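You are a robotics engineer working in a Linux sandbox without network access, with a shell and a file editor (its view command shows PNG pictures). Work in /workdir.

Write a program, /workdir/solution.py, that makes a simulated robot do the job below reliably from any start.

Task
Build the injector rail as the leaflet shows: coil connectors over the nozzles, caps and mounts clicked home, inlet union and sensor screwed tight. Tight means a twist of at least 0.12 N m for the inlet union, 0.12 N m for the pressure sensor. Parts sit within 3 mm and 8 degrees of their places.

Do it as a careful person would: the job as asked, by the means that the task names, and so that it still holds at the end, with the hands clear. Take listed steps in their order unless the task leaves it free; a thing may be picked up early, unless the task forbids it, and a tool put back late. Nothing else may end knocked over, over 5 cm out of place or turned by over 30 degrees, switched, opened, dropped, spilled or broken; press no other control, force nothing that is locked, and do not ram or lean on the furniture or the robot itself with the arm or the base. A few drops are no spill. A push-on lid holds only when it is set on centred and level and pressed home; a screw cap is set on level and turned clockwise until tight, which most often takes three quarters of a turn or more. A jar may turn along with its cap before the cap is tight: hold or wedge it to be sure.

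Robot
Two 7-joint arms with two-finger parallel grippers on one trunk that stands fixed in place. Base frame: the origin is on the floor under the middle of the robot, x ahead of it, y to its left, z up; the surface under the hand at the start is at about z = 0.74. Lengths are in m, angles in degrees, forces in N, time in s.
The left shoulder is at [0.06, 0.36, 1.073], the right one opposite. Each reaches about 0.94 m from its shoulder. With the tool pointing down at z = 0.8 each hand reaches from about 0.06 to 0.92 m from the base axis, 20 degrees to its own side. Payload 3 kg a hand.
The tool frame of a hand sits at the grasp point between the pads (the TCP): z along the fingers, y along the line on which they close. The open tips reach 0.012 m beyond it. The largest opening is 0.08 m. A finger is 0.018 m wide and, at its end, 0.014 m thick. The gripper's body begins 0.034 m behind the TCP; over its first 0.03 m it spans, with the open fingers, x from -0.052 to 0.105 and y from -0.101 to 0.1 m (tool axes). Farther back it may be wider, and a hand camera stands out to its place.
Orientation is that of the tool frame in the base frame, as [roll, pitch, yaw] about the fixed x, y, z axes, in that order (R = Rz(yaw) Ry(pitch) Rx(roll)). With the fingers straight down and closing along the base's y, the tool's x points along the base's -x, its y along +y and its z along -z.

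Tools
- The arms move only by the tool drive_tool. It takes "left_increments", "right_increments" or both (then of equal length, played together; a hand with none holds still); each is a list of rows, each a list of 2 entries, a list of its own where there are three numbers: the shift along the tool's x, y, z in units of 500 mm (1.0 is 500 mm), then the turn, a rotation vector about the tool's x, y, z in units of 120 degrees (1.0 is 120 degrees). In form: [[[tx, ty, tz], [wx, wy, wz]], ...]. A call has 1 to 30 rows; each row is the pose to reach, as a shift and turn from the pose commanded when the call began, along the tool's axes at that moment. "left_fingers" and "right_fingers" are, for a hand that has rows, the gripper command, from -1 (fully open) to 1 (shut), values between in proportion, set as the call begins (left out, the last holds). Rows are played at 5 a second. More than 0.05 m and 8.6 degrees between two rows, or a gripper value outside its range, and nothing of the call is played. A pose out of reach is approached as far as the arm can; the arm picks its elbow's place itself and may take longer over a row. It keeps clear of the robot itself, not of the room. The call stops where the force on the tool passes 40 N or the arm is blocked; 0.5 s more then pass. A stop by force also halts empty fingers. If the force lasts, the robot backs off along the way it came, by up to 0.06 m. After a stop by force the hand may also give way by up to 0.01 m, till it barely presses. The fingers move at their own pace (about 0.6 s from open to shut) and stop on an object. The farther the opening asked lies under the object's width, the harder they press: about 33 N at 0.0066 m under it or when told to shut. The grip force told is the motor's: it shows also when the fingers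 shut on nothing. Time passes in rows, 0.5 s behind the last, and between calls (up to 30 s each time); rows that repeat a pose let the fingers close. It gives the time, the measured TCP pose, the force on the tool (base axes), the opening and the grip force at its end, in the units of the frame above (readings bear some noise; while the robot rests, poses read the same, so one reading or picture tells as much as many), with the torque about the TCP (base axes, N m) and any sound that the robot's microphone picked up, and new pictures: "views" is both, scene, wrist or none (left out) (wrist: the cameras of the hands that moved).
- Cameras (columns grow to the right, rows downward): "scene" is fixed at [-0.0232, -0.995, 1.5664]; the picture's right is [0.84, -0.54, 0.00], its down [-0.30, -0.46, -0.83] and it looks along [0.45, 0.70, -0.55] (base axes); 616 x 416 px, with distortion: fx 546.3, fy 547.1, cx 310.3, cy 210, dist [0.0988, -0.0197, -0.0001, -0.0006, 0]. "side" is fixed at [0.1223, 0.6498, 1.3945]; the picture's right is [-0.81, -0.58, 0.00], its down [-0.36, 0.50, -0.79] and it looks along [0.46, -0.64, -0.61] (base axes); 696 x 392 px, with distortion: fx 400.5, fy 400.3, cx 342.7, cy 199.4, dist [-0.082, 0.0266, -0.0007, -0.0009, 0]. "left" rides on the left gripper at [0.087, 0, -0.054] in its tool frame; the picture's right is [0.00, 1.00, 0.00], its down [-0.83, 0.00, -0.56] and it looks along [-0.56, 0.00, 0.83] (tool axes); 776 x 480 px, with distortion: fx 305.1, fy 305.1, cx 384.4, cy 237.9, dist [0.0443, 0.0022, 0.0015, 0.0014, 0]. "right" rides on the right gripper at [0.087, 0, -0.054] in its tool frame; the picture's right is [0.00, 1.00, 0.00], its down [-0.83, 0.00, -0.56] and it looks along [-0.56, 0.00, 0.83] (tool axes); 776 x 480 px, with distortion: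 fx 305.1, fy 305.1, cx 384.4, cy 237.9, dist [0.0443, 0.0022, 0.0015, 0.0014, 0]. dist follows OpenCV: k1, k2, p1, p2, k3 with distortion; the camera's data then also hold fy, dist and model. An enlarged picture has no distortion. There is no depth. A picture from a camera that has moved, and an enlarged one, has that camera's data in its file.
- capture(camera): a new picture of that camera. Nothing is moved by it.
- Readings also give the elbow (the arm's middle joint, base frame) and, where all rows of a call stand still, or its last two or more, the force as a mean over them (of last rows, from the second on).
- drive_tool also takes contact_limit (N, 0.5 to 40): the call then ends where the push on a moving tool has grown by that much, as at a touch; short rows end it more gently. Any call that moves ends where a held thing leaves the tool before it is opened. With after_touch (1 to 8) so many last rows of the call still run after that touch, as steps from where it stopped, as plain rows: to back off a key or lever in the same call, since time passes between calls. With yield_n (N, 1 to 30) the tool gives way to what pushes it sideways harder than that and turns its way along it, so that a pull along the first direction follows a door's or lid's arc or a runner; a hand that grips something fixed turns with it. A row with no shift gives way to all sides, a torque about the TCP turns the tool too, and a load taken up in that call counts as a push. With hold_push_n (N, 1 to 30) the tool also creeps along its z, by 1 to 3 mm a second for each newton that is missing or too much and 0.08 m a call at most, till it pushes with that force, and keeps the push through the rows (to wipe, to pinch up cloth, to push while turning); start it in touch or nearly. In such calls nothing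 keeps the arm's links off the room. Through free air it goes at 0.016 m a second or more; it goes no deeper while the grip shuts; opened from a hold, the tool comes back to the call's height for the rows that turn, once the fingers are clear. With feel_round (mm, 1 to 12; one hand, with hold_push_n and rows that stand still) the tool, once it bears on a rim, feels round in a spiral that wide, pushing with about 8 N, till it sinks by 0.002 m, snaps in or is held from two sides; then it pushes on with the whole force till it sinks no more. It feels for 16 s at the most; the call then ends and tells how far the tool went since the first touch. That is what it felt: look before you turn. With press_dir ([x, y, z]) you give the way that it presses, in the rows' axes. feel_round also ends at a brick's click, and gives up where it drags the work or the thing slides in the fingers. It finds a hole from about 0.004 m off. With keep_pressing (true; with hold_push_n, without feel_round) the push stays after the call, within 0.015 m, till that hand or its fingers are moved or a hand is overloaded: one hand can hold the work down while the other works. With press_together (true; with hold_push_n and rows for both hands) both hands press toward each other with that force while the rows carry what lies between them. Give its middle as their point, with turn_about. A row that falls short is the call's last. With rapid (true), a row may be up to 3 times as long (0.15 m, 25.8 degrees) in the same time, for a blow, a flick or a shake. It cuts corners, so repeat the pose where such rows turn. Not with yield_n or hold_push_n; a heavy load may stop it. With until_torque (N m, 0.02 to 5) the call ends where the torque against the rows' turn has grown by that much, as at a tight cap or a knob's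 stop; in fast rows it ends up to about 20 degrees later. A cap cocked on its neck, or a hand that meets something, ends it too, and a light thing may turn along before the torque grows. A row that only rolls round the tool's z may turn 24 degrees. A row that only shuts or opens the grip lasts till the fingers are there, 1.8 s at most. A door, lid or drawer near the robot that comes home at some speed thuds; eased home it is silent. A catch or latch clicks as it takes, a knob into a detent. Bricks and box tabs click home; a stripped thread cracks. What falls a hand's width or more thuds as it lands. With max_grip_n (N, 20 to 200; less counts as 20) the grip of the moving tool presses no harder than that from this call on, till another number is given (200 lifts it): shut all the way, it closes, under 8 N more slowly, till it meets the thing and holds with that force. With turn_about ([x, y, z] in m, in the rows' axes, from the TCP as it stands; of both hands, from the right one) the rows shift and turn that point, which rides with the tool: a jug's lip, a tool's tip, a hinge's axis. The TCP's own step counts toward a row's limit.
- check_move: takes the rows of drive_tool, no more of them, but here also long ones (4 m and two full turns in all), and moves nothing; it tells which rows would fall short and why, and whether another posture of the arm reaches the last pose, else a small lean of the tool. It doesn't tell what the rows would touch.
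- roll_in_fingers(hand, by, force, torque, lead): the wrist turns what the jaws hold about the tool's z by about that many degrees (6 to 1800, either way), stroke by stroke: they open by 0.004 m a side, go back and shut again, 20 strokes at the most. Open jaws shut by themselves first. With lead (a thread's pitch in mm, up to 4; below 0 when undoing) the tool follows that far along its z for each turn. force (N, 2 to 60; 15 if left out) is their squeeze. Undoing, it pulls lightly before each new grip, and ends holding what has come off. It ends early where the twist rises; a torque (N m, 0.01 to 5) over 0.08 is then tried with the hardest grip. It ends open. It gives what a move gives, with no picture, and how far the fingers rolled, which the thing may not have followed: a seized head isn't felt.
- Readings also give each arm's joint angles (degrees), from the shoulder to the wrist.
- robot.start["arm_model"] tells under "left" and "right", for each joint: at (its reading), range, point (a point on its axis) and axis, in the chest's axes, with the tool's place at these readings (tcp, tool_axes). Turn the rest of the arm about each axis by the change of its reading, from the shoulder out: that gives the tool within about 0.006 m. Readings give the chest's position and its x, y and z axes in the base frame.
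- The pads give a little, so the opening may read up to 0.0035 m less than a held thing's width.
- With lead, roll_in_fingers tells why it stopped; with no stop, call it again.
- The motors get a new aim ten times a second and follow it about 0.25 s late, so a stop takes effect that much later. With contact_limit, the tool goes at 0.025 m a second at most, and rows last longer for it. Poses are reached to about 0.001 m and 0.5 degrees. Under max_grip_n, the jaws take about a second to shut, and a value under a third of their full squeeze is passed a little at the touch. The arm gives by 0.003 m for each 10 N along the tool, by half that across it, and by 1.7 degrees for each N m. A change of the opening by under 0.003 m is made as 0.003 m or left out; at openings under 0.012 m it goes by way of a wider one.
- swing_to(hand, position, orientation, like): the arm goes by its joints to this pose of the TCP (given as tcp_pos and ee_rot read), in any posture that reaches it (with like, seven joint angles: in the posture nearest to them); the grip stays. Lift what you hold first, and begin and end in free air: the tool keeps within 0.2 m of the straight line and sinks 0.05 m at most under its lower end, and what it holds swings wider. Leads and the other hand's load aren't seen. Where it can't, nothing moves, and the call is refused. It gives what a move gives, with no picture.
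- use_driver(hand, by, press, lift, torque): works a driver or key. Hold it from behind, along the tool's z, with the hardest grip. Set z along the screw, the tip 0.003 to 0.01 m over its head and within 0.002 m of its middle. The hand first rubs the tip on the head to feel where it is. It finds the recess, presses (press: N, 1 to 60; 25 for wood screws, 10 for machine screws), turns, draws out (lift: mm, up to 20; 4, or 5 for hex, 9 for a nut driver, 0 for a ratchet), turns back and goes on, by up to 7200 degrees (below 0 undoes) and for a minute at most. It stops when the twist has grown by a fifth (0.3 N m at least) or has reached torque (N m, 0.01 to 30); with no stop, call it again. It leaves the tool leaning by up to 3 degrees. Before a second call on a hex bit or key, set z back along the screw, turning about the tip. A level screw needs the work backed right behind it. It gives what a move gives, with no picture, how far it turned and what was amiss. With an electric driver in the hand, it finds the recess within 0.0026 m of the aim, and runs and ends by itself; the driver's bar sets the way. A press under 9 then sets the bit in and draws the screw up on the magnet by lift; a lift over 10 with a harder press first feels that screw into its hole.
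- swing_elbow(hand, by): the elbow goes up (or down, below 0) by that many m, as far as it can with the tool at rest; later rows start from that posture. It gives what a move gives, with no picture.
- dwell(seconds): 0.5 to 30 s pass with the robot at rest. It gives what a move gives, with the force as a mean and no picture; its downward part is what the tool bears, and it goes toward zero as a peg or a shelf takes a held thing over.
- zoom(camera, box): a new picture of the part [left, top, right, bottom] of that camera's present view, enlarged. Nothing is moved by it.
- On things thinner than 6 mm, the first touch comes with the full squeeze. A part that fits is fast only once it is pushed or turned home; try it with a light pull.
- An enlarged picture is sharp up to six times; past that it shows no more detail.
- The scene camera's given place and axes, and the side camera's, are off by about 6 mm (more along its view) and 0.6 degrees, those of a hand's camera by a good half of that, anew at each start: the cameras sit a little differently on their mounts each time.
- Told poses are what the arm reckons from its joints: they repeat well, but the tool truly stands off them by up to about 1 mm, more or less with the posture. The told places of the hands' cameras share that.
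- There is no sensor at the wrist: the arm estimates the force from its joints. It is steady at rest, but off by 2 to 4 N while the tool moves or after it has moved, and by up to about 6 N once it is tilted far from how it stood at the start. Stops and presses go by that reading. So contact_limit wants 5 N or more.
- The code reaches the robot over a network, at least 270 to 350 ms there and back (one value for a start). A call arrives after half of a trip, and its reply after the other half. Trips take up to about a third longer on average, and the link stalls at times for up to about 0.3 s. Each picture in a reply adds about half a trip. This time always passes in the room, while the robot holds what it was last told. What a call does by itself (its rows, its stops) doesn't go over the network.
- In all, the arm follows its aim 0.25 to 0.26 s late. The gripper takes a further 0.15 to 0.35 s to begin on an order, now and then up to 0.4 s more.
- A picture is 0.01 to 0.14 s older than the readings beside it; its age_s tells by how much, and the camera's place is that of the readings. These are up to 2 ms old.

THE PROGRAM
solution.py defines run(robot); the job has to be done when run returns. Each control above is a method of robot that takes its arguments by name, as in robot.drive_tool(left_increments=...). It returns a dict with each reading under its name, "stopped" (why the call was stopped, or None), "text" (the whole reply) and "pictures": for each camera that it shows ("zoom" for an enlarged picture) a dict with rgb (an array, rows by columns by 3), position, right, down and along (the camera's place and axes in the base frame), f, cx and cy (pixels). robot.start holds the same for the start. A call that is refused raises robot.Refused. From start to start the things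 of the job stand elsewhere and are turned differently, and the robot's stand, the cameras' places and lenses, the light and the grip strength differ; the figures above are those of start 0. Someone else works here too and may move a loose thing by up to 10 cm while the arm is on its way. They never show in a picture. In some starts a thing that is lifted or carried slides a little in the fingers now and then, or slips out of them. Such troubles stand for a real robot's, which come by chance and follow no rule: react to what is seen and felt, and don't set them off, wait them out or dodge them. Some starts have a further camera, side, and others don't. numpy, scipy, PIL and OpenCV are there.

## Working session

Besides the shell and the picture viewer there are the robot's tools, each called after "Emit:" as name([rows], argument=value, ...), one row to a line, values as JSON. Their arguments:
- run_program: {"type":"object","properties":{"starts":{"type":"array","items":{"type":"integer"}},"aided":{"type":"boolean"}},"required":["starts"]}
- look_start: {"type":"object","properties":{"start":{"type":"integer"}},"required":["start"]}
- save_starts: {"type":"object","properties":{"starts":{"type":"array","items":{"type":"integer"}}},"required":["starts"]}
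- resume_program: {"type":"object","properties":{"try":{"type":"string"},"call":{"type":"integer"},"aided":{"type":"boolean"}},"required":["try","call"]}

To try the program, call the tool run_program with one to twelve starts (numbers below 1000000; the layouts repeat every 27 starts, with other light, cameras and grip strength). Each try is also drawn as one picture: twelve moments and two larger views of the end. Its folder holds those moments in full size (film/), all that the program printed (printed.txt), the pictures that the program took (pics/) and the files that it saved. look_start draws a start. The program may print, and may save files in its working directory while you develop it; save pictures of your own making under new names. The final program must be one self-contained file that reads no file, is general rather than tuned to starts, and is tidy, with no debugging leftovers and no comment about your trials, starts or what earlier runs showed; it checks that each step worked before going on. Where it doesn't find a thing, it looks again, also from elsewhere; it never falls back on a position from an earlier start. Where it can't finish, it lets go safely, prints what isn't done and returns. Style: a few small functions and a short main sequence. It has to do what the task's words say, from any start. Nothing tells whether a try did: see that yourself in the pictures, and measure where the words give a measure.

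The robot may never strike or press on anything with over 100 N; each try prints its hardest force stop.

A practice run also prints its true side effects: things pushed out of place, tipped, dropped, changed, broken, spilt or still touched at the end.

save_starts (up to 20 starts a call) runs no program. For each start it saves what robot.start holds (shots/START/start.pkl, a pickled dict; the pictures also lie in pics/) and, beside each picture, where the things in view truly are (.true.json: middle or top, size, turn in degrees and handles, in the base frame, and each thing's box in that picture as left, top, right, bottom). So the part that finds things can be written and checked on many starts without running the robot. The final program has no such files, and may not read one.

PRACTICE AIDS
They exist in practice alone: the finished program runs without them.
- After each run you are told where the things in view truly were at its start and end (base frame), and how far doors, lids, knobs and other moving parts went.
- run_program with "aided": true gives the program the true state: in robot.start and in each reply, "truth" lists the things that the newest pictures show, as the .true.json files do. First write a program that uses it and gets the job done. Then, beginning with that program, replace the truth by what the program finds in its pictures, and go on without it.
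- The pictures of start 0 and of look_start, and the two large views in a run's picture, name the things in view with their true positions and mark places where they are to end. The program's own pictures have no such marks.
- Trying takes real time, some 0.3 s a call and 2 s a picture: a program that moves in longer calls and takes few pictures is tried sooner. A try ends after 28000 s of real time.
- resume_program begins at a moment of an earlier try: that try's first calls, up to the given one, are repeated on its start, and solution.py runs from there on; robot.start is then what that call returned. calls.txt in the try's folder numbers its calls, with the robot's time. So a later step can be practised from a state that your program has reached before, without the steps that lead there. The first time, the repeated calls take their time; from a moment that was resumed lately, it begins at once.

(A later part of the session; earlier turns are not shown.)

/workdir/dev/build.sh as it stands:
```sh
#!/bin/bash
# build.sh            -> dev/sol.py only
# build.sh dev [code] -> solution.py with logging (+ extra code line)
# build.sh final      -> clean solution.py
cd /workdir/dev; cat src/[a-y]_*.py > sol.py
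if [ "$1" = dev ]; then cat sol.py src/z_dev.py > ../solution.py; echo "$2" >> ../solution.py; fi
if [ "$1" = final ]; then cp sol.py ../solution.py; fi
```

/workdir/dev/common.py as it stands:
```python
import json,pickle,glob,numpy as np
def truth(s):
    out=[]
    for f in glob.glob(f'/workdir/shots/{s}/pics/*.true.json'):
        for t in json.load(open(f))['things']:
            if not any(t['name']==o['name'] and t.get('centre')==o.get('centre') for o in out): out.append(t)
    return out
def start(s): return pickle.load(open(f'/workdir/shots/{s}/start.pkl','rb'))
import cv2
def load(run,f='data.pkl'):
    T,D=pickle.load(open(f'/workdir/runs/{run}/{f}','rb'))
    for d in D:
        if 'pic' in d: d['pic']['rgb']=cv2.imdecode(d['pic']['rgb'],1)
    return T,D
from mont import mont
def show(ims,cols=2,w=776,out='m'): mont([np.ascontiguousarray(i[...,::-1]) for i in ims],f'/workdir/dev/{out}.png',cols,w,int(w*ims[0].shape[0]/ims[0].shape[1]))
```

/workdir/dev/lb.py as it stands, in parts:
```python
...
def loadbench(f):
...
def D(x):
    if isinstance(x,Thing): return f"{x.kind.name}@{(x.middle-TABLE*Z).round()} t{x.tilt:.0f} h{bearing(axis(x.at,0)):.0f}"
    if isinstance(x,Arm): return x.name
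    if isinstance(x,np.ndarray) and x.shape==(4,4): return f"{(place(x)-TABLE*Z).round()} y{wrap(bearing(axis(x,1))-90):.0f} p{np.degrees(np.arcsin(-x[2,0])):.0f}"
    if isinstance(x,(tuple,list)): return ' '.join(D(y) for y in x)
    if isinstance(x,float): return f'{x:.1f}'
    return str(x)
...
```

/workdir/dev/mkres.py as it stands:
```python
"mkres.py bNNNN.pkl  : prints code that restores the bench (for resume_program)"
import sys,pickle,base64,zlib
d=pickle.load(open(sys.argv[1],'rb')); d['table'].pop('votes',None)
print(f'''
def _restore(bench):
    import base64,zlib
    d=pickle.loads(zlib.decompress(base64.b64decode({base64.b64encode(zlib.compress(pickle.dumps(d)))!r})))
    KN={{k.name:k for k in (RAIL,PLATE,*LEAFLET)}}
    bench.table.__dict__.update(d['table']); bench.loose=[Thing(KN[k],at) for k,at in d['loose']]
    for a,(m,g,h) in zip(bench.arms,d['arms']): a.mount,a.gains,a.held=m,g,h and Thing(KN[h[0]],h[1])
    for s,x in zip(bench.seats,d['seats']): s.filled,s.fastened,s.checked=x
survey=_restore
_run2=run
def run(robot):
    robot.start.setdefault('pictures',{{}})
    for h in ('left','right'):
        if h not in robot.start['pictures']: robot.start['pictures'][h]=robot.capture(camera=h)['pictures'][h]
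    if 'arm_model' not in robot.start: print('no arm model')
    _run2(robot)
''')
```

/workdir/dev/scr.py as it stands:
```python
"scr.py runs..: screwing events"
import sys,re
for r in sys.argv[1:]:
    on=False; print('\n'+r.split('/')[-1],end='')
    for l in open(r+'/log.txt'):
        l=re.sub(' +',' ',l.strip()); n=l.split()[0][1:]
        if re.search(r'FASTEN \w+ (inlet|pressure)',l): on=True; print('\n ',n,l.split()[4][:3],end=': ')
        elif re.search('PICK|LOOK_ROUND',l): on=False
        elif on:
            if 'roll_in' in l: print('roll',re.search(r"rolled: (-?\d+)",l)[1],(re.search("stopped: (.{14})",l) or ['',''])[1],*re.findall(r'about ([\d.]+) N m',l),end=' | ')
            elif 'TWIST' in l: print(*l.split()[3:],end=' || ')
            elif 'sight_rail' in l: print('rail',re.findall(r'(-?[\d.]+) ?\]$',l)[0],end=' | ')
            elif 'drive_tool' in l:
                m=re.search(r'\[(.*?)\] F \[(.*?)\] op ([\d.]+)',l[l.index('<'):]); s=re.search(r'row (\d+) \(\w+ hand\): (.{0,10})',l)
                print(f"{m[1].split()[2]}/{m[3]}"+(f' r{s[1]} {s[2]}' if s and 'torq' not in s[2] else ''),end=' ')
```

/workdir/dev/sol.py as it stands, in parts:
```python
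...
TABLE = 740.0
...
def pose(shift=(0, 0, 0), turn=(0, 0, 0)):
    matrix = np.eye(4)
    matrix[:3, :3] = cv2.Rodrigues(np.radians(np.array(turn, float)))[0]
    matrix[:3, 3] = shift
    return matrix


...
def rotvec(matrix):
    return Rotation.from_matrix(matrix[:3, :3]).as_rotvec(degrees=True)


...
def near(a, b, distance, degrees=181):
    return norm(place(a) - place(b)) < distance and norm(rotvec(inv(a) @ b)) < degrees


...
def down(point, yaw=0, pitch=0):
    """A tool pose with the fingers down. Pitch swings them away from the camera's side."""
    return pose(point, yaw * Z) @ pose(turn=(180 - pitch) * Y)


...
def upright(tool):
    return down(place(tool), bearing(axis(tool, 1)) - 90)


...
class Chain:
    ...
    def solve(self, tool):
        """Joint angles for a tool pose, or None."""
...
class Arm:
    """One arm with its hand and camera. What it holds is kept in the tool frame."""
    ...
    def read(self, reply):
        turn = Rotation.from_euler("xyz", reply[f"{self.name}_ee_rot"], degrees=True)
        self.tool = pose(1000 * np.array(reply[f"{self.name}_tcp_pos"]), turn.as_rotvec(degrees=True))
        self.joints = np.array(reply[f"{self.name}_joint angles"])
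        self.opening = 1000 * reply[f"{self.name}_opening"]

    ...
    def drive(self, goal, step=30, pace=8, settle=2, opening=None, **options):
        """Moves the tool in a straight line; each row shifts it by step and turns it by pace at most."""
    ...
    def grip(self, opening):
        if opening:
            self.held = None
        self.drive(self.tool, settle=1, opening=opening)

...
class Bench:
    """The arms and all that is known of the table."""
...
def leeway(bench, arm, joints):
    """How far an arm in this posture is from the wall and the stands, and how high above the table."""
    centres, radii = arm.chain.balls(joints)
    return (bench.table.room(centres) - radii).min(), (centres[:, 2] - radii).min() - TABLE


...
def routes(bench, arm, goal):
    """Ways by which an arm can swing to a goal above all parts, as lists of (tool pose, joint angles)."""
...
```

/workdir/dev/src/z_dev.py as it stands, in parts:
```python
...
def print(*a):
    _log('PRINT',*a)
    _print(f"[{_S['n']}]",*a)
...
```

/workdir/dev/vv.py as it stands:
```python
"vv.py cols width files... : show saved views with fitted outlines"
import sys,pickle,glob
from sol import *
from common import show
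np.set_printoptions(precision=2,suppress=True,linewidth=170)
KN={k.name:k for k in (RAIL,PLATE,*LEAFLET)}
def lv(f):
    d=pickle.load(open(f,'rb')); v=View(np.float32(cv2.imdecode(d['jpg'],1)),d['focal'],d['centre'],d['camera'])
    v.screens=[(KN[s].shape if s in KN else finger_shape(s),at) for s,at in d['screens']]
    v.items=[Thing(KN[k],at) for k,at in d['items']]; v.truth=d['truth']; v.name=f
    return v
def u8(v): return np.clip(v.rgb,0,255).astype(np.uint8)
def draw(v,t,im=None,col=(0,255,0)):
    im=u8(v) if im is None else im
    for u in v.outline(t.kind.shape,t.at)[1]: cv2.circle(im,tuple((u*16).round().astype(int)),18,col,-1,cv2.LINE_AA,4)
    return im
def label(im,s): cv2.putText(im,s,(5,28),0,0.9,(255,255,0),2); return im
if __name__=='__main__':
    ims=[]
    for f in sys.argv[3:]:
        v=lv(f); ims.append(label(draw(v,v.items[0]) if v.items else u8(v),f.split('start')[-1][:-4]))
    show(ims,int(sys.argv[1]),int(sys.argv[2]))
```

Emit:
run_program(starts=[325,329,333,319,316,330], aided=true)

```text
start 325: the program ran to its end; ended at 587 s after 180 calls; force stops 0; side effects: none; picture: runs/032_start325/film.png
truly, at the start (base frame, m): rail body middle [0.548, -0.141, 0.771], turned -153.0 degrees; plunger middle [0.644, -0.26, 0.757], turned -15.0 degrees; injector coil middle [0.706, 0.22, 0.754], turned -138.0 degrees; plunger middle [0.434, -0.289, 0.757], turned 71.0 degrees; injector coil middle [0.772, -0.044, 0.754], turned -35.0 degrees; plunger middle [0.778, -0.287, 0.757], turned -43.0 degrees; injector coil middle [0.626, 0.264, 0.754], turned 146.0 degrees; plunger middle [0.56, -0.423, 0.757], turned -125.0 degrees; injector coil middle [0.705, 0.1, 0.754], turned -127.0 degrees; rubber mount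 middle [0.815, -0.172, 0.75], turned -133.0 degrees; rubber mount middle [0.471, -0.319, 0.75], turned -80.0 degrees; inlet union middle [0.821, -0.418, 0.749], turned 67.0 degrees; pressure sensor middle [0.713, -0.083, 0.751], turned -73.0 degrees; coil cap middle [0.762, 0.027, 0.748], turned -96.0 degrees; coil cap middle [0.559, 0.009, 0.748], turned 175.0 degrees; coil cap middle [0.499, 0.04, 0.748], turned 28.0 degrees
truly, at the end (base frame, m): rail body middle [0.547, -0.141, 0.771], turned -153.0 degrees; plunger middle [0.644, -0.26, 0.757], turned -15.0 degrees; injector coil middle [0.706, 0.22, 0.754], turned -138.0 degrees; plunger middle [0.434, -0.289, 0.757], turned 71.0 degrees; injector coil middle [0.772, -0.044, 0.754], turned -35.0 degrees; plunger middle [0.778, -0.287, 0.757], turned -43.0 degrees; injector coil middle [0.626, 0.264, 0.754], turned 146.0 degrees; plunger middle [0.56, -0.423, 0.757], turned -125.0 degrees; injector coil middle [0.705, 0.1, 0.754], turned -127.0 degrees; rubber mount middle [0.815, -0.172, 0.75], turned -133.0 degrees; rubber mount middle [0.471, -0.319, 0.75], turned -80.0 degrees; inlet union middle [0.627, -0.088, 0.781], turned 4.0 degrees; pressure sensor middle [0.456, -0.174, 0.781], turned -141.0 degrees; coil cap middle [0.762, 0.027, 0.748], turned -96.0 degrees; coil cap middle [0.559, 0.009, 0.748], turned 175.0 degrees; coil cap middle [0.499, 0.04, 0.748], turned 28.0 degrees
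[179] The rail is built.
[180] END real 787 cpu 146

start 329: the program ran to its end; ended at 513 s after 167 calls; force stops 0; side effects: none; picture: runs/032_start329/film.png
truly, at the start (base frame, m): rail body middle [0.645, 0.068, 0.771], turned 177.0 degrees; plunger middle [0.584, 0.164, 0.757], turned 159.0 degrees; injector coil middle [0.569, -0.094, 0.754], turned 65.0 degrees; plunger middle [0.359, -0.248, 0.757], turned -7.0 degrees; injector coil middle [0.604, 0.352, 0.754], turned 7.0 degrees; plunger middle [0.54, -0.032, 0.757], turned 18.0 degrees; injector coil middle [0.529, 0.395, 0.754], turned -161.0 degrees; plunger middle [0.458, -0.151, 0.757], turned 117.0 degrees; injector coil middle [0.606, 0.223, 0.754], turned -70.0 degrees; rubber mount middle [0.434, -0.042, 0.75], turned -99.0 degrees; rubber mount middle [0.727, -0.083, 0.75], turned -180.0 degrees; inlet union middle [0.673, -0.276, 0.749], turned -176.0 degrees; pressure sensor middle [0.679, -0.434, 0.751], turned -39.0 degrees; coil cap middle [0.716, 0.361, 0.748], turned -35.0 degrees; coil cap middle [0.544, -0.155, 0.748], turned -10.0 degrees; coil cap middle [0.642, 0.272, 0.748], turned 65.0 degrees
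truly, at the end (base frame, m): rail body middle [0.642, 0.068, 0.771], turned 164.0 degrees; plunger middle [0.584, 0.164, 0.757], turned 159.0 degrees; injector coil middle [0.569, -0.094, 0.754], turned 65.0 degrees; plunger middle [0.359, -0.248, 0.757], turned -7.0 degrees; injector coil middle [0.604, 0.352, 0.754], turned 7.0 degrees; plunger middle [0.54, -0.032, 0.757], turned 18.0 degrees; injector coil middle [0.529, 0.395, 0.754], turned -161.0 degrees; plunger middle [0.458, -0.151, 0.757], turned 117.0 degrees; injector coil middle [0.606, 0.223, 0.754], turned -70.0 degrees; rubber mount middle [0.434, -0.042, 0.75], turned -99.0 degrees; rubber mount middle [0.727, -0.083, 0.75], turned -180.0 degrees; inlet union middle [0.737, 0.054, 0.781], turned -37.0 degrees; pressure sensor middle [0.552, 0.105, 0.781], turned 73.0 degrees; coil cap middle [0.716, 0.361, 0.748], turned -35.0 degrees; coil cap middle [0.544, -0.155, 0.748], turned -10.0 degrees; coil cap middle [0.642, 0.272, 0.748], turned 65.0 degrees
[166] The rail is built.
[167] END real 669 cpu 81

start 333: the program ran to its end; ended at 754 s after 245 calls; force stops 0; side effects: none; picture: runs/032_start333/film.png
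truly, at the start (base frame, m): rail body middle [0.768, -0.015, 0.771], turned 25.0 degrees; plunger middle [0.449, -0.251, 0.757], turned 128.0 degrees; injector coil middle [0.829, 0.174, 0.754], turned -89.0 degrees; plunger middle [0.666, -0.446, 0.757], turned 68.0 degrees; injector coil middle [0.668, 0.265, 0.754], turned -4.0 degrees; plunger middle [0.615, -0.076, 0.757], turned -127.0 degrees; injector coil middle [0.792, 0.116, 0.754], turned 50.0 degrees; plunger middle [0.673, -0.147, 0.757], turned -32.0 degrees; injector coil middle [0.477, 0.42, 0.754], turned 79.0 degrees; rubber mount middle [0.793, -0.232, 0.75], turned -121.0 degrees; rubber mount middle [0.615, -0.157, 0.75], turned -137.0 degrees; inlet union middle [0.793, -0.33, 0.749], turned -179.0 degrees; pressure sensor middle [0.418, -0.152, 0.751], turned -42.0 degrees; coil cap middle [0.601, 0.115, 0.748], turned 149.0 degrees; coil cap middle [0.548, -0.05, 0.748], turned -20.0 degrees; coil cap middle [0.81, 0.44, 0.748], turned -174.0 degrees
truly, at the end (base frame, m): rail body middle [0.715, -0.012, 0.771], turned 57.0 degrees; plunger middle [0.449, -0.251, 0.757], turned 128.0 degrees; injector coil middle [0.829, 0.174, 0.754], turned -89.0 degrees; plunger middle [0.666, -0.446, 0.757], turned 68.0 degrees; injector coil middle [0.668, 0.265, 0.754], turned -4.0 degrees; plunger middle [0.47, -0.001, 0.757], turned -96.0 degrees; injector coil middle [0.792, 0.116, 0.754], turned 50.0 degrees; plunger middle [0.673, -0.147, 0.757], turned -32.0 degrees; injector coil middle [0.477, 0.42, 0.754], turned 79.0 degrees; rubber mount middle [0.793, -0.232, 0.75], turned -121.0 degrees; rubber mount middle [0.615, -0.157, 0.75], turned -137.0 degrees; inlet union middle [0.673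, -0.099, 0.781], turned -78.0 degrees; pressure sensor middle [0.777, 0.063, 0.781], turned 36.0 degrees; coil cap middle [0.601, 0.115, 0.748], turned 149.0 degrees; coil cap middle [0.548, -0.05, 0.748], turned -20.0 degrees; coil cap middle [0.81, 0.44, 0.748], turned -174.0 degrees
[243] The rail is built.
[244] END real 968 cpu 184

start 319: the program ran to its end; ended at 592 s after 185 calls; force stops 0; side effects: none; picture: runs/032_start319/film.png
truly, at the start (base frame, m): rail body middle [0.638, -0.104, 0.771], turned 95.0 degrees; plunger middle [0.487, -0.003, 0.757], turned 64.0 degrees; injector coil middle [0.627, 0.149, 0.754], turned -21.0 degrees; plunger middle [0.579, -0.495, 0.757], turned 107.0 degrees; injector coil middle [0.659, 0.338, 0.754], turned 107.0 degrees; plunger middle [0.468, -0.255, 0.757], turned -43.0 degrees; injector coil middle [0.519, 0.127, 0.754], turned -94.0 degrees; plunger middle [0.422, -0.163, 0.757], turned 57.0 degrees; injector coil middle [0.601, 0.283, 0.754], turned -65.0 degrees; rubber mount middle [0.436, -0.307, 0.75], turned -57.0 degrees; rubber mount middle [0.394, -0.403, 0.75], turned 139.0 degrees; inlet union middle [0.51, -0.166, 0.749], turned -164.0 degrees; pressure sensor middle [0.747, -0.042, 0.751], turned -105.0 degrees; coil cap middle [0.538, 0.028, 0.748], turned -99.0 degrees; coil cap middle [0.717, 0.145, 0.748], turned -107.0 degrees; coil cap middle [0.706, 0.093, 0.748], turned 8.0 degrees
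truly, at the end (base frame, m): rail body middle [0.636, -0.104, 0.771], turned 94.0 degrees; plunger middle [0.487, -0.003, 0.757], turned 64.0 degrees; injector coil middle [0.627, 0.149, 0.754], turned -21.0 degrees; plunger middle [0.579, -0.495, 0.757], turned 107.0 degrees; injector coil middle [0.659, 0.338, 0.754], turned 107.0 degrees; plunger middle [0.468, -0.255, 0.757], turned -43.0 degrees; injector coil middle [0.519, 0.127, 0.754], turned -94.0 degrees; plunger middle [0.422, -0.163, 0.757], turned 57.0 degrees; injector coil middle [0.601, 0.283, 0.754], turned -65.0 degrees; rubber mount middle [0.436, -0.307, 0.75], turned -57.0 degrees; rubber mount middle [0.394, -0.403, 0.75], turned 139.0 degrees; inlet union middle [0.655, -0.199, 0.781], turned 123.0 degrees; pressure sensor middle [0.64, -0.007, 0.781], turned -114.0 degrees; coil cap middle [0.538, 0.028, 0.748], turned -99.0 degrees; coil cap middle [0.717, 0.145, 0.748], turned -107.0 degrees; coil cap middle [0.706, 0.093, 0.748], turned 8.0 degrees
[81] Setback: the inlet union slipped out of the left hand.
[184] The rail is built.
[185] END real 793 cpu 156

start 316: the program ran to its end; ended at 576 s after 226 calls; force stops 0; side effects: none; picture: runs/032_start316/film.png
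truly, at the start (base frame, m): rail body middle [0.48, 0.081, 0.771], turned 62.0 degrees; plunger middle [0.749, -0.093, 0.757], turned -128.0 degrees; injector coil middle [0.647, 0.264, 0.754], turned -144.0 degrees; plunger middle [0.631, 0.046, 0.757], turned 123.0 degrees; injector coil middle [0.665, 0.117, 0.754], turned 147.0 degrees; plunger middle [0.671, -0.049, 0.757], turned 20.0 degrees; injector coil middle [0.563, 0.284, 0.754], turned 8.0 degrees; plunger middle [0.601, 0.047, 0.757], turned 152.0 degrees; injector coil middle [0.571, 0.353, 0.754], turned 68.0 degrees; rubber mount middle [0.694, -0.299, 0.75], turned 82.0 degrees; rubber mount middle [0.428, -0.118, 0.75], turned 65.0 degrees; inlet union middle [0.437, -0.339, 0.749], turned 67.0 degrees; pressure sensor middle [0.424, -0.23, 0.751], turned 76.0 degrees; coil cap middle [0.764, -0.036, 0.748], turned -68.0 degrees; coil cap middle [0.643, 0.472, 0.748], turned 134.0 degrees; coil cap middle [0.705, 0.183, 0.748], turned 84.0 degrees
truly, at the end (base frame, m): rail body middle [0.48, 0.085, 0.771], turned 61.0 degrees; plunger middle [0.749, -0.093, 0.757], turned -128.0 degrees; injector coil middle [0.647, 0.264, 0.754], turned -144.0 degrees; plunger middle [0.631, 0.046, 0.757], turned 123.0 degrees; injector coil middle [0.665, 0.117, 0.754], turned 147.0 degrees; plunger middle [0.671, -0.049, 0.757], turned 20.0 degrees; injector coil middle [0.563, 0.284, 0.754], turned 8.0 degrees; plunger middle [0.601, 0.047, 0.757], turned 152.0 degrees; injector coil middle [0.571, 0.353, 0.754], turned 68.0 degrees; rubber mount middle [0.694, -0.299, 0.75], turned 82.0 degrees; rubber mount middle [0.428, -0.118, 0.75], turned 65.0 degrees; inlet union middle [0.443, -0.004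, 0.781], turned -66.0 degrees; pressure sensor middle [0.537, 0.163, 0.781], turned 95.0 degrees; coil cap middle [0.764, -0.036, 0.748], turned -68.0 degrees; coil cap middle [0.643, 0.472, 0.748], turned 134.0 degrees; coil cap middle [0.705, 0.183, 0.748], turned 84.0 degrees
[195] Setback: the left arm has no safe way to go.
[198] Setback: the left arm has no safe way to go.
[201] Setback: the left arm has no safe way to go.
[204] Setback: the left arm has no safe way to go.
[207] Setback: the left arm has no safe way to go.
[210] Setback: the left arm has no safe way to go.
[213] Setback: the left arm has no safe way to go.
[215] Setback: the left arm has no safe way to go.
[218] Setback: the seat of the pressure sensor is out of reach.
[221] Setback: the seat of the pressure sensor is out of reach.
[224] Setback: the seat of the pressure sensor is out of reach.
[224] Stopped: the pressure sensor could not be fitted. Not done: pressure sensor
[225] END real 838 cpu 167

start 330: the program ran to its end; ended at 636 s after 209 calls; force stops 0; side effects: none; picture: runs/032_start330/film.png
truly, at the start (base frame, m): rail body middle [0.661, 0.09, 0.771], turned -90.0 degrees; plunger middle [0.832, 0.021, 0.757], turned 22.0 degrees; injector coil middle [0.513, 0.042, 0.754], turned -167.0 degrees; plunger middle [0.583, -0.072, 0.757], turned -40.0 degrees; injector coil middle [0.599, 0.27, 0.754], turned 120.0 degrees; plunger middle [0.774, -0.083, 0.757], turned -144.0 degrees; injector coil middle [0.577, 0.338, 0.754], turned 19.0 degrees; plunger middle [0.741, -0.005, 0.757], turned -125.0 degrees; injector coil middle [0.807, 0.435, 0.754], turned -44.0 degrees; rubber mount middle [0.56, -0.021, 0.75], turned -22.0 degrees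; rubber mount middle [0.5, -0.354, 0.75], turned 110.0 degrees; inlet union middle [0.773, 0.127, 0.749], turned 93.0 degrees; pressure sensor middle [0.542, -0.101, 0.751], turned 84.0 degrees; coil cap middle [0.562, 0.187, 0.748], turned 113.0 degrees; coil cap middle [0.562, 0.114, 0.748], turned 55.0 degrees; coil cap middle [0.822, 0.094, 0.748], turned 167.0 degrees
truly, at the end (base frame, m): rail body middle [0.663, 0.09, 0.771], turned -90.0 degrees; plunger middle [0.832, 0.021, 0.757], turned 22.0 degrees; injector coil middle [0.513, 0.042, 0.754], turned -167.0 degrees; plunger middle [0.583, -0.072, 0.757], turned -40.0 degrees; injector coil middle [0.599, 0.27, 0.754], turned 120.0 degrees; plunger middle [0.774, -0.083, 0.757], turned -144.0 degrees; injector coil middle [0.577, 0.338, 0.754], turned 19.0 degrees; plunger middle [0.741, -0.005, 0.757], turned -125.0 degrees; injector coil middle [0.807, 0.435, 0.754], turned -44.0 degrees; rubber mount middle [0.56, -0.021, 0.75], turned -22.0 degrees; rubber mount middle [0.5, -0.354, 0.75], turned 110.0 degrees; inlet union middle [0.652, 0.186, 0.781], turned -39.0 degrees; pressure sensor middle [0.652, -0.006, 0.781], turned 5.0 degrees; coil cap middle [0.562, 0.187, 0.748], turned 113.0 degrees; coil cap middle [0.562, 0.114, 0.748], turned 55.0 degrees; coil cap middle [0.822, 0.094, 0.748], turned 167.0 degrees
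[85] Setback: the left hand did not get hold of the inlet union.
[207] The rail is built.
[208] END real 827 cpu 118
```

```bash
cd /workdir/dev; python scr.py ../runs/032_*; ./lg 032_start316 186 202 'None None'; ./lg 032_start333 0 300 | grep -E 'DRAW|sight_rail' | head -12
```

```text
032_start316
  143 inl: roll 990  | rail -1.5 | 44.3/21.8 43.9/21.6 43.4/21.6 False 26.7 || 43.4/21.6 43.3/21.6 False 27.1 || 43.3/21.6 43.3/21.6 True 18.3 || 41.6/21.6 38.9/21.8 check False 11.3 || rail 0.2 | 
  192 pre: roll 990  | 
032_start319
  107 inl: roll 960  | rail -1.2 | 44.8/19.1 44.7/19.1 44.5/19.1 True 13.1 || 43.8/19.1 42.5/19.1 check False 12.1 || rail 0.3 | 
  165 pre: roll 970  | rail 0.5 | 44.2/21.8 44.1/21.8 44.1/21.8 True 2.7 || 44./21.8 43.7/21.8 check False 11.7 || rail -0.1 | 
032_start325
  99 inl: roll 970  | rail 0.3 | 44./18.9 44./18.9 44./18.9 True 5.0 || 43.9/18.9 43.8/18.9 check False 11.8 || rail 0. | 
  157 pre: roll 990  | rail 0.1 | 43.4/21.5 43.3/21.5 43.2/21.8 False 26.7 || 43.2/21.8 43.1/21.8 True 17.4 || 43.1/21.8 43.1/21.8 check False 11.9 || rail -0. | 
032_start329
  93 inl: roll 950  | rail 0.2 | 43.7/18.9 43.7/18.9 43.2/18.9 False 26.3 || 43.2/18.9 42.7/18.9 False 27.3 || 42.7/18.9 42.7/18.9 True 9.8 || 42.3/18.9 41.9/18.9 check False 12.0 || rail 0.3 | 
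  144 pre: roll 980  | rail -0.7 | 44.7/21.6 44.6/21.6 44.5/21.9 True 15.2 || 44.5/21.9 44.4/21.9 check False 11.6 || rail -0.3 | 
032_start330
  124 inl: roll 990  | rail 0.1 | 45.1/21.7 45./21.7 44.2/21.3 False 26.6 || 44.2/21.3 42.2/19.0 True 27.1 || 42.2/19.0 41.4/19.0 check False 11.3 || rail -0.6 | 
  182 pre: roll 990  | rail -0.2 | 45.7/21.7 45.7/21.7 45.7/21.7 False 26.9 || 45.7/21.7 45.6/21.7 False 27.1 || 45.6/21.7 45.5/21.7 False 26.8 || 45.5/21.7 44./21.7 True 24.7 || 43.8/21.7 43.3/22.0 check True 3.3 || rail 0.5 | 
032_start333
  145 inl: roll 970  | rail -0.5 | 43.9/21.1 43.8/21.1 42.6/19.0 False 27.1 || 42.6/19.0 42.3/19.0 False 26.8 || 42.3/19.0 41.9/19.0 False 27.0 || 41.9/19.0 41.7/19.0 False 26.7 || rail -0.1 | 43.1/20.8 43.1/20.8 43./20.5 True 22.3 || 42.8/20.5 42.4/20.8 check True 2.7 || rail -2. | rail -0.1 | 31.1/33.8 rail -0. | 
  217 pre: roll 960  | rail -0.1 | 44./21.8 43.9/21.8 43.9/21.8 False 26.6 || 43.9/21.8 43.8/21.8 False 27.3 || 43.8/21.8 43.6/21.8 False 26.9 || 43.6/21.8 43.6/21.8 True 5.7 || 43.4/21.8 43.3/21.8 check False 11.7 || rail -1.4 | [186 440s] fit check_grip 0.65 [ 0.1 -0.1 0.4] [ 0.2 -0.1 -0. ]
[187 440s] fit sight_rail 0.66 [-0.2 0.1 -0.3] [ 0.1 -0.2 0.1]
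[189 447s] fit check_grip 0.63 [-0.1 -0. 0.6] [-0.1 0.1 -0. ]
[190 447s] fit sight_rail 0.74 [-0.4 0.2 -0.1] [ 0. -0.1 -0.1]
[192 454s] < drive_tool left [538. 160.9 58.2] F [0.4, -0.8, -0.1] op 21.6 23.4 ['stopped in row 9 (left hand): touch']
[192 454s] depth 2.3 xy [ 96.5 -11.1]
[192 454s] FASTEN left pressure sensor(96, -11.5)
[193 517s] < roll_in_fingers left [537. 162.4 54.5] F [0.4, -1.3, -0.7] op 34.6 0.0 [ -31. 39. 49. 129. -53. 35. -196.] ['fingers rolled: 990.0', 'strokes: 6']
[195 521s] INSPECT pressure sensor(96, -11.5)
[195 521s] PRINT Setback: the left arm has no safe way to go.
[195 521s] LOOK_ROUND pressure sensor
[195 521s] SCAN left [536.3 162.3 134.7] y105 p-1
[198 521s] missing [] large ['parts plate@[ 574.7 -235.9 8.1] t0 h90', 'rail@[480.6 82.6 30.9] t0 h60'] table 314 -536 658 [816 816 810 810 816 998 998 772 758 750 746 998]
[198 521s] INSPECT pressure sensor(96, -11.5)
[198 521s] PRINT Setback: the left arm has no safe way to go.
[198 521s] LOOK_ROUND pressure sensor
[198 521s] SCAN left [536.3 162.3 134.7] y105 p-1
[201 521s] missing [] large ['parts plate@[ 574.7 -235.9 8.1] t0 h90', 'rail@[480.6 82.6 30.9] t0 h60'] table 314 -536 658 [816 816 810 810 816 998 998 772 758 750 746 998]
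[201 521s] INSPECT pressure sensor(96, -11.5)
[201 521s] PRINT Setback: the left arm has no safe way to go.
[201 521s] LOOK_ROUND pressure sensor
[201 521s] SCAN left [536.3 162.3 134.7] y105 p-1
[101 232s] DRAW_RAIL_NEAR [705. -11.5 0.2] y50 p0 right [692.7 -62.2 19.3] y25 p12 43.02
[112 265s] DRAW_RAIL_NEAR [705. -11.5 0.2] y50 p0 right [692.7 -62.2 19.3] y25 p12 43.02
[114 269s] fit sight_rail 0.66 [-7.5 -4.4 0.1] [-0.2 -0.2 0.3]
[121 289s] fit sight_rail 0.64 [0.7 0. 0.3] [-0. -0.4 -0.1]
[140 336s] fit sight_rail 0.66 [-0.1 1.4 0.9] [ 0.3 -0.3 0.6]
[143 344s] fit sight_rail 0.68 [-0. -0.4 1.2] [ 0.3 -0.4 -0.1]
[150 424s] fit sight_rail 0.66 [0. 1.3 1. ] [ 0.3 -0.3 -0.5]
[169 493s] fit sight_rail 0.68 [-0.4 -1.9 -0.9] [ 0. 0.1 -0.1]
[182 528s] fit sight_rail 0.67 [ 4.9 -1. -0.8] [ 0. 0.1 -2. ]
[183 528s] DRAW_RAIL_NEAR [711.6 -11. -0.8] y59 p0 right [696.9 -43.7 31.2] y47 p0 43.20
[185 535s] fit sight_rail 0.68 [ 0.4 -0.2 -0.5] [ 0. -0.4 -0.1]
[192 552s] fit sight_rail 0.67 [ 0.4 0.1 -0.4] [ 0.1 -0.4 -0. ]
```

```bash
cd /workdir/dev; ./lg 032_start329 0 300 | grep -E 'DRAW'; ./lg 032_start325 99 116; ls ../runs/032_start325/b*; cat > /tmp/x.py <<'E'
def _st(a,tag,t0,s):
    r=a.robot.dwell(seconds=0.5)
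    print(tag,round(rotvec(inv(t0)@a.tool)[2],1),'z',round(a.tool[2,3]-TABLE,1),'op',round(a.opening,1),r[a.name+'_contact_force'],r[a.name+'_moment'],(s or '')[11:40])
def _twist3(a):
    t0=a.tool; s='x'; _st(a,'grip',t0,None)
    lim=0.1; n=0
    for i in range(16):
        if s: a.drive(a.tool@pose(4*Z),step=2); _st(a,' pre',t0,None)
        t=a.tool
        s=a.drive(a.tool@pose(turn=27*Z),pace=1,until_torque=lim); _st(a,f'tw {lim}',t0,s)
        if s and near(t,a.tool,9,6): lim=round(lim+0.05,2)
        if lim>0.31 or rotvec(inv(t0)@a.tool)[2]>125: break
    return True
Arm.twist=_twist3
_B=Bench.__init__
def _init(s,r): _B(s,r); s.seats=s.seats[2:3]
Bench.__init__=_init
E
./build.sh dev "$(python mkres.py ../runs/032_start325/b0101.pkl; cat /tmp/x.py)"
```

```text
[58 118s] DRAW_RAIL_NEAR [645.1 66.5 0.2] y164 p0 left [741.6 72.1 19.3] y-4 p0 43.00
[99 270s] < drive_tool left [629.4 -87.9 59. ] F [-0.2, -0.1, 0.9] op 11.5 44.1 ['stopped in row 9 (left hand): touch']
[99 270s] depth 2.5 xy [-95.9 -11.3]
[99 270s] FASTEN left inlet union(-96, -11.5)
[100 329s] < roll_in_fingers left [628.2 -86.7 55.5] F [-1.1, 0.8, 0.6] op 19.2 0.0 [ 9. 61. 40. 79. -43. 56. -195.] ['fingers rolled: 970.0', 'strokes: 6']
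[102 332s] INSPECT inlet union(-96, -11.5)
[105 342s] fit sight_rail 0.69 [-0.1 1.1 0.9] [-0.1 0.2 0.3]
[106 342s] presence inlet union 0.40
[106 342s] TIGHTEN right inlet union(-96, -11.5)
[110 355s] < drive_tool right [628.9 -86.3 44. ] F [2.8, -0.5, 1.2] op 18.9 43.9 []
[111 357s] < drive_tool right [629. -86.3 44. ] F [-2.3, -2.8, 11.5] op 18.9 44.1 []
[112 360s] < drive_tool right [629. -86.3 44. ] F [1.6, 0.5, 2.8] op 18.9 44.0 ['stopped in row 7 (right hand): the torque grew by the amount asked; the commanded pose is now the measured one']
[112 360s] TWIST True 5.0
[113 361s] < drive_tool right [629. -86.3 43.9] F [-5.2, -3.3, 18.7] op 18.9 44.1 []
[114 365s] < drive_tool right [629.2 -86.3 43.8] F [-7.4, -1.9, 20.4] op 18.9 44.3 []
[114 365s] TWIST check False 11.8
../runs/032_start325/b0064.pkl
../runs/032_start325/b0070.pkl
../runs/032_start325/b0075.pkl
../runs/032_start325/b0081.pkl
../runs/032_start325/b0090.pkl
../runs/032_start325/b0102.pkl
../runs/032_start325/b0117.pkl
../runs/032_start325/b0120.pkl
../runs/032_start325/b0126.pkl
../runs/032_start325/b0131.pkl
../runs/032_start325/b0134.pkl
../runs/032_start325/b0139.pkl
../runs/032_start325/b0148.pkl
../runs/032_start325/b0160.pkl
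../runs/032_start325/b0176.pklTraceback (most recent call last):
  File "/workdir/dev/mkres.py", line 3, in <module>
    d=pickle.load(open(sys.argv[1],'rb')); d['table'].pop('votes',None)
                  ~~~~^^^^^^^^^^^^^^^^^^
FileNotFoundError: [Errno 2] No such file or directory: '../runs/032_start325/b0101.pkl'
```

```bash
cd /workdir/dev; ./build.sh dev "$(python mkres.py ../runs/032_start325/b0102.pkl; cat /tmp/x.py)"
```

```text
(no output)
```

Emit:
resume_program(try="032_start325", call=102)

```text
start 325: the program ran to its end; ended at 455 s after 56 calls; force stops 0; side effects: none; picture: runs/033_start325/film.png
truly, at the start (base frame, m): rail body middle [0.548, -0.141, 0.771], turned -153.0 degrees; plunger middle [0.644, -0.26, 0.757], turned -15.0 degrees; injector coil middle [0.706, 0.22, 0.754], turned -138.0 degrees; plunger middle [0.434, -0.289, 0.757], turned 71.0 degrees; injector coil middle [0.772, -0.044, 0.754], turned -35.0 degrees; plunger middle [0.778, -0.287, 0.757], turned -43.0 degrees; injector coil middle [0.626, 0.264, 0.754], turned 146.0 degrees; plunger middle [0.56, -0.423, 0.757], turned -125.0 degrees; injector coil middle [0.705, 0.1, 0.754], turned -127.0 degrees; rubber mount middle [0.815, -0.172, 0.75], turned -133.0 degrees; rubber mount middle [0.471, -0.319, 0.75], turned -80.0 degrees; inlet union middle [0.821, -0.418, 0.749], turned 67.0 degrees; pressure sensor middle [0.713, -0.083, 0.751], turned -73.0 degrees; coil cap middle [0.762, 0.027, 0.748], turned -96.0 degrees; coil cap middle [0.559, 0.009, 0.748], turned 175.0 degrees; coil cap middle [0.499, 0.04, 0.748], turned 28.0 degrees
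truly, at the end (base frame, m): rail body middle [0.548, -0.139, 0.771], turned -153.0 degrees; plunger middle [0.644, -0.26, 0.757], turned -15.0 degrees; injector coil middle [0.706, 0.22, 0.754], turned -138.0 degrees; plunger middle [0.434, -0.289, 0.757], turned 71.0 degrees; injector coil middle [0.772, -0.044, 0.754], turned -35.0 degrees; plunger middle [0.778, -0.287, 0.757], turned -43.0 degrees; injector coil middle [0.626, 0.264, 0.754], turned 146.0 degrees; plunger middle [0.56, -0.423, 0.757], turned -125.0 degrees; injector coil middle [0.705, 0.1, 0.754], turned -127.0 degrees; rubber mount middle [0.815, -0.172, 0.75], turned -133.0 degrees; rubber mount middle [0.471, -0.319, 0.75], turned -80.0 degrees; inlet union middle [0.629, -0.085, 0.781], turned -91.0 degrees; pressure sensor middle [0.713, -0.083, 0.751], turned -73.0 degrees; coil cap middle [0.762, 0.027, 0.748], turned -96.0 degrees; coil cap middle [0.559, 0.009, 0.748], turned 175.0 degrees; coil cap middle [0.499, 0.04, 0.748], turned 28.0 degrees
[18] grip 0.0 z 44.1 op 21.8 [1.2, 3.0, 2.5] [-0.25, 0.03, 0.22] 
[20]  pre 0.0 z 44.0 op 21.8 [-1.3, 1.6, 8.5] [-0.26, 0.09, 0.22] 
[22] tw 0.1 9.2 z 44.0 op 21.8 [0.6, 1.8, 1.1] [-0.12, -0.04, 0.09] row 11 (right hand): the torq
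[24]  pre 9.2 z 44.0 op 21.8 [-3.0, 0.0, 9.4] [-0.16, 0.04, 0.1] 
[26] tw 0.1 9.6 z 44.0 op 21.8 [1.0, 2.1, 1.4] [-0.18, 0.02, 0.06] row 2 (right hand): the torqu
[28]  pre 9.6 z 44.0 op 21.8 [-2.6, 0.1, 9.5] [-0.21, 0.08, 0.07] 
[30] tw 0.15 12.2 z 44.0 op 21.8 [0.6, 0.9, 1.2] [-0.17, -0.08, 0.1] row 4 (right hand): the torqu
[32]  pre 12.2 z 44.0 op 21.8 [-3.1, -1.0, 9.7] [-0.18, -0.04, 0.12] 
[34] tw 0.2 13.0 z 44.0 op 21.8 [0.0, 1.3, 1.4] [0.04, -0.04, -0.15] row 3 (right hand): the torqu
[36]  pre 13.0 z 44.0 op 21.8 [-3.3, -0.6, 9.9] [0.04, 0.03, -0.13] 
[38] tw 0.25 14.6 z 44.0 op 21.8 [0.9, 0.5, 1.3] [0.03, -0.11, 0.1] row 3 (right hand): the torqu
[40]  pre 14.6 z 44.0 op 21.8 [-2.9, -1.6, 9.8] [0.04, -0.1, 0.1] 
[42] tw 0.3 22.2 z 44.0 op 21.8 [-0.6, -0.4, 1.9] [0.16, -0.1, 0.12] row 9 (right hand): the torqu
[44]  pre 22.2 z 43.9 op 21.8 [-4.2, -2.2, 10.5] [0.09, -0.06, 0.12] 
[46] tw 0.3 49.2 z 42.5 op 19.2 [0.3, 0.4, 7.2] [0.06, -0.08, -0.03] 
[48] tw 0.3 52.5 z 42.4 op 18.9 [0.4, -1.8, 1.7] [0.13, 0.01, 0.01] row 5 (right hand): the torqu
[53] The rail is built.
[54] END real 343 cpu 5
```

```bash
cd /workdir/dev; cat > /tmp/x0.py <<'E'
def _st(a,tag,t0,r):
    a.read(r); x=[l for l in r['text'].split('\n') if l and not l.startswith(('left_','right_','chest','clock','truth','left joints','right joints')) and 'stops so far' not in l]
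    print(tag,round(r['clock'],1),round(rotvec(inv(t0)@a.tool)[2],1),'z',round(a.tool[2,3]-TABLE,1),'op',round(a.opening,1),r[a.name+'_contact_force'],a.joints[6],x)
def _tr(a):
    r=a.robot.capture(camera=a.name); print('   ',[(t['name'],t.get('turn') or t.get('turned') or t) for t in r['truth'] if 'rail' in t['name'] or 'union' in t['name']])
_B=Bench.__init__
def _init(s,r): _B(s,r); s.seats=s.seats[2:3]
Bench.__init__=_init
def _twist3(a):
    t0=a.tool; _tr(a)
    for pre,by,tq,lead in PLAN:
        a.drive(t0,opening=None); a.grip(0)
        if pre: a.drive(a.tool@pose(pre*Z),step=2)
        _st(a,f'pre {pre}',t0,a.robot.dwell(seconds=0.5))
        _st(a,f'  roll {by} {tq}',t0,a.robot.roll_in_fingers(hand=a.name,by=by,torque=tq,force=60,**({'lead':lead} if lead else {}))); _tr(a)
        a.drive(a.tool@pose(-8*Z)); a.drive(t0@pose(-3*Z))
    return True
Arm.twist=_twist3
E
./build.sh dev "$(python mkres.py ../runs/032_start325/b0102.pkl; cat /tmp/x0.py; echo 'PLAN=[(5,100,0.2,1.5),(5,30,0.2,0),(0,12,0.3,0),(5,12,0.3,0)]')"
```

```text
(no output)
```

Emit:
resume_program(try="032_start325", call=102, aided=true)

```text
start 325: the program ran to its end; ended at 486 s after 60 calls; force stops 0; side effects: none; picture: runs/034_start325/film.png
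truly, at the start (base frame, m): rail body middle [0.548, -0.141, 0.771], turned -153.0 degrees; plunger middle [0.644, -0.26, 0.757], turned -15.0 degrees; injector coil middle [0.706, 0.22, 0.754], turned -138.0 degrees; plunger middle [0.434, -0.289, 0.757], turned 71.0 degrees; injector coil middle [0.772, -0.044, 0.754], turned -35.0 degrees; plunger middle [0.778, -0.287, 0.757], turned -43.0 degrees; injector coil middle [0.626, 0.264, 0.754], turned 146.0 degrees; plunger middle [0.56, -0.423, 0.757], turned -125.0 degrees; injector coil middle [0.705, 0.1, 0.754], turned -127.0 degrees; rubber mount middle [0.815, -0.172, 0.75], turned -133.0 degrees; rubber mount middle [0.471, -0.319, 0.75], turned -80.0 degrees; inlet union middle [0.821, -0.418, 0.749], turned 67.0 degrees; pressure sensor middle [0.713, -0.083, 0.751], turned -73.0 degrees; coil cap middle [0.762, 0.027, 0.748], turned -96.0 degrees; coil cap middle [0.559, 0.009, 0.748], turned 175.0 degrees; coil cap middle [0.499, 0.04, 0.748], turned 28.0 degrees
truly, at the end (base frame, m): rail body middle [0.533, -0.104, 0.771], turned -177.0 degrees; plunger middle [0.644, -0.26, 0.757], turned -15.0 degrees; injector coil middle [0.706, 0.22, 0.754], turned -138.0 degrees; plunger middle [0.434, -0.289, 0.757], turned 71.0 degrees; injector coil middle [0.772, -0.044, 0.754], turned -35.0 degrees; plunger middle [0.778, -0.287, 0.757], turned -43.0 degrees; injector coil middle [0.626, 0.264, 0.754], turned 146.0 degrees; plunger middle [0.56, -0.423, 0.757], turned -125.0 degrees; injector coil middle [0.705, 0.1, 0.754], turned -127.0 degrees; rubber mount middle [0.815, -0.172, 0.75], turned -133.0 degrees; rubber mount middle [0.471, -0.319, 0.75], turned -80.0 degrees; inlet union middle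 [0.628, -0.087, 0.781], turned -114.0 degrees; pressure sensor middle [0.713, -0.083, 0.751], turned -73.0 degrees; coil cap middle [0.762, 0.027, 0.748], turned -96.0 degrees; coil cap middle [0.559, 0.009, 0.748], turned 175.0 degrees; coil cap middle [0.499, 0.04, 0.748], turned 28.0 degrees
[18]     [('rail body', {'name': 'rail body', 'centre': [0.548, -0.14, 0.771], 'size': [0.224, 0.101, 0.063], 'yaw': -153.0, 'tilt': 0, 'foot_top_z': [0.74, 0.803]}), ('inlet union', {'name': 'inlet union', 'centre': [0.629, -0.086, 0.781], 'size': [0.023, 0.02, 0.04], 'yaw': -70.0, 'tilt': 0, 'foot_top_z': [0.761, 0.801]})]
[22] pre 5 392.7 0.0 z 44.5 op 21.5 [-2.8, -0.3, 13.5] -54.9 []
[23]   roll 100 0.2 405.5 17.2 z 44.5 op 34.4 [0.3, 0.1, 2.2] -39.6 ['fingers rolled: 11.0', 'strokes: 2', 'stopped: the twist at the wrist rose to the torque asked for']
[24]     [('rail body', {'name': 'rail body', 'centre': [0.548, -0.14, 0.771], 'size': [0.224, 0.101, 0.063], 'yaw': -153.0, 'tilt': 0, 'foot_top_z': [0.74, 0.803]}), ('inlet union', {'name': 'inlet union', 'centre': [0.628, -0.086, 0.781], 'size': [0.023, 0.02, 0.04], 'yaw': -89.0, 'tilt': 0, 'foot_top_z': [0.761, 0.801]})]
[30] pre 5 415.3 0.1 z 44.9 op 20.0 [-3.8, -1.8, 10.9] -54.4 []
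[31]   roll 30 0.2 421.3 29.5 z 46.5 op 31.8 [0.4, 0.5, 0.0] -25.6 ['fingers rolled: 30.0', 'strokes: 1']
[32]     [('rail body', {'name': 'rail body', 'centre': [0.533, -0.104, 0.771], 'size': [0.224, 0.101, 0.063], 'yaw': -177.0, 'tilt': 0, 'foot_top_z': [0.74, 0.803]}), ('inlet union', {'name': 'inlet union', 'centre': [0.629, -0.088, 0.781], 'size': [0.023, 0.02, 0.04], 'yaw': -117.0, 'tilt': 0, 'foot_top_z': [0.761, 0.801]})]
[37] pre 0 429.5 0.3 z 44.4 op 21.1 [0.7, -0.5, 2.9] -51.2 []
[38]   roll 12 0.3 434.6 12.2 z 43.8 op 33.3 [0.0, 0.6, 1.3] -40.8 ['fingers rolled: 12.0', 'strokes: 1']
[39]     [('rail body', {'name': 'rail body', 'centre': [0.533, -0.104, 0.771], 'size': [0.224, 0.101, 0.063], 'yaw': -177.0, 'tilt': 0, 'foot_top_z': [0.74, 0.803]}), ('inlet union', {'name': 'inlet union', 'centre': [0.629, -0.087, 0.781], 'size': [0.023, 0.02, 0.04], 'yaw': -115.0, 'tilt': 0, 'foot_top_z': [0.761, 0.801]})]
[45] pre 5 444.1 -0.1 z 44.8 op 20.7 [-0.6, 0.8, 13.4] -51.4 []
[46]   roll 12 0.3 449.2 12.3 z 45.1 op 32.9 [1.9, -0.1, 0.5] -40.6 ['fingers rolled: 12.0', 'strokes: 1']
[47]     [('rail body', {'name': 'rail body', 'centre': [0.533, -0.104, 0.771], 'size': [0.224, 0.101, 0.063], 'yaw': -177.0, 'tilt': 0, 'foot_top_z': [0.74, 0.803]}), ('inlet union', {'name': 'inlet union', 'centre': [0.628, -0.087, 0.781], 'size': [0.023, 0.02, 0.04], 'yaw': -114.0, 'tilt': 0, 'foot_top_z': [0.761, 0.801]})]
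[53] Setback: the rail is not where it was.
[57] The rail is built.
[58] END real 151 cpu 23
```

```bash
cd /workdir/dev; ./lg 032_start316 193 224 | grep -E 'REFUSED|<' | cut -c1-200 | head; python - <<'E'
from lb import *
b=loadbench('../runs/032_start316/b0195.pkl'); a=b.arms[0]; print(a.joints,D(a.tool),a.chain.low,a.chain.high)
hub = np.array([480, 200 * a.side, TABLE + 260])
for g in a.park,down(hub),upright(a.tool):
    j=a.chain.solve(g); print(D(g),j)
    if j is not None: print(np.array([leeway(b,a,q) for q in np.linspace(a.joints,j,16)]).round().T)
print(len(list(routes(b,a,a.park))))
E
```

```text
[193 517s] < roll_in_fingers left [537. 162.4 54.5] F [0.4, -1.3, -0.7] op 34.6 0.0 [ -31. 39. 49. 129. -53. 35. -196.] ['fingers rolled: 990.0', 'strokes: 6']
[ -43.8   31.9   64.7  131.7  -43.9   42.3 -202.1] [536. 162. 135.] y105 p-1 [-156.  -91.  -40.   42. -156.  -25. -201.] [156.  91.  40. 171. 156. 171. 111.]
[380. 350. 290.] y0 p0 [  1.77 -39.62  -0.   161.4   -0.01  58.22   1.77]
[[116. 135. 153. 168. 164. 166. 170. 188. 201. 209. 220. 218. 216. 205. 195. 185.]
 [122. 111. 104. 102. 105. 114. 128. 144. 163. 184. 206. 224. 237. 251. 264. 278.]]
[480. 200. 260.] y0 p0 [ 20.85 -11.36  -0.   142.77  -0.    48.59  20.85]
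[[116. 133. 150. 163. 160. 163. 163. 169. 178. 173. 176. 180. 189. 208. 214. 205.]
 [122. 111. 103.  98.  96.  99. 106. 115. 128. 143. 161. 178. 193. 210. 229. 248.]]
[536. 162. 135.] y105 p0 None
1
```

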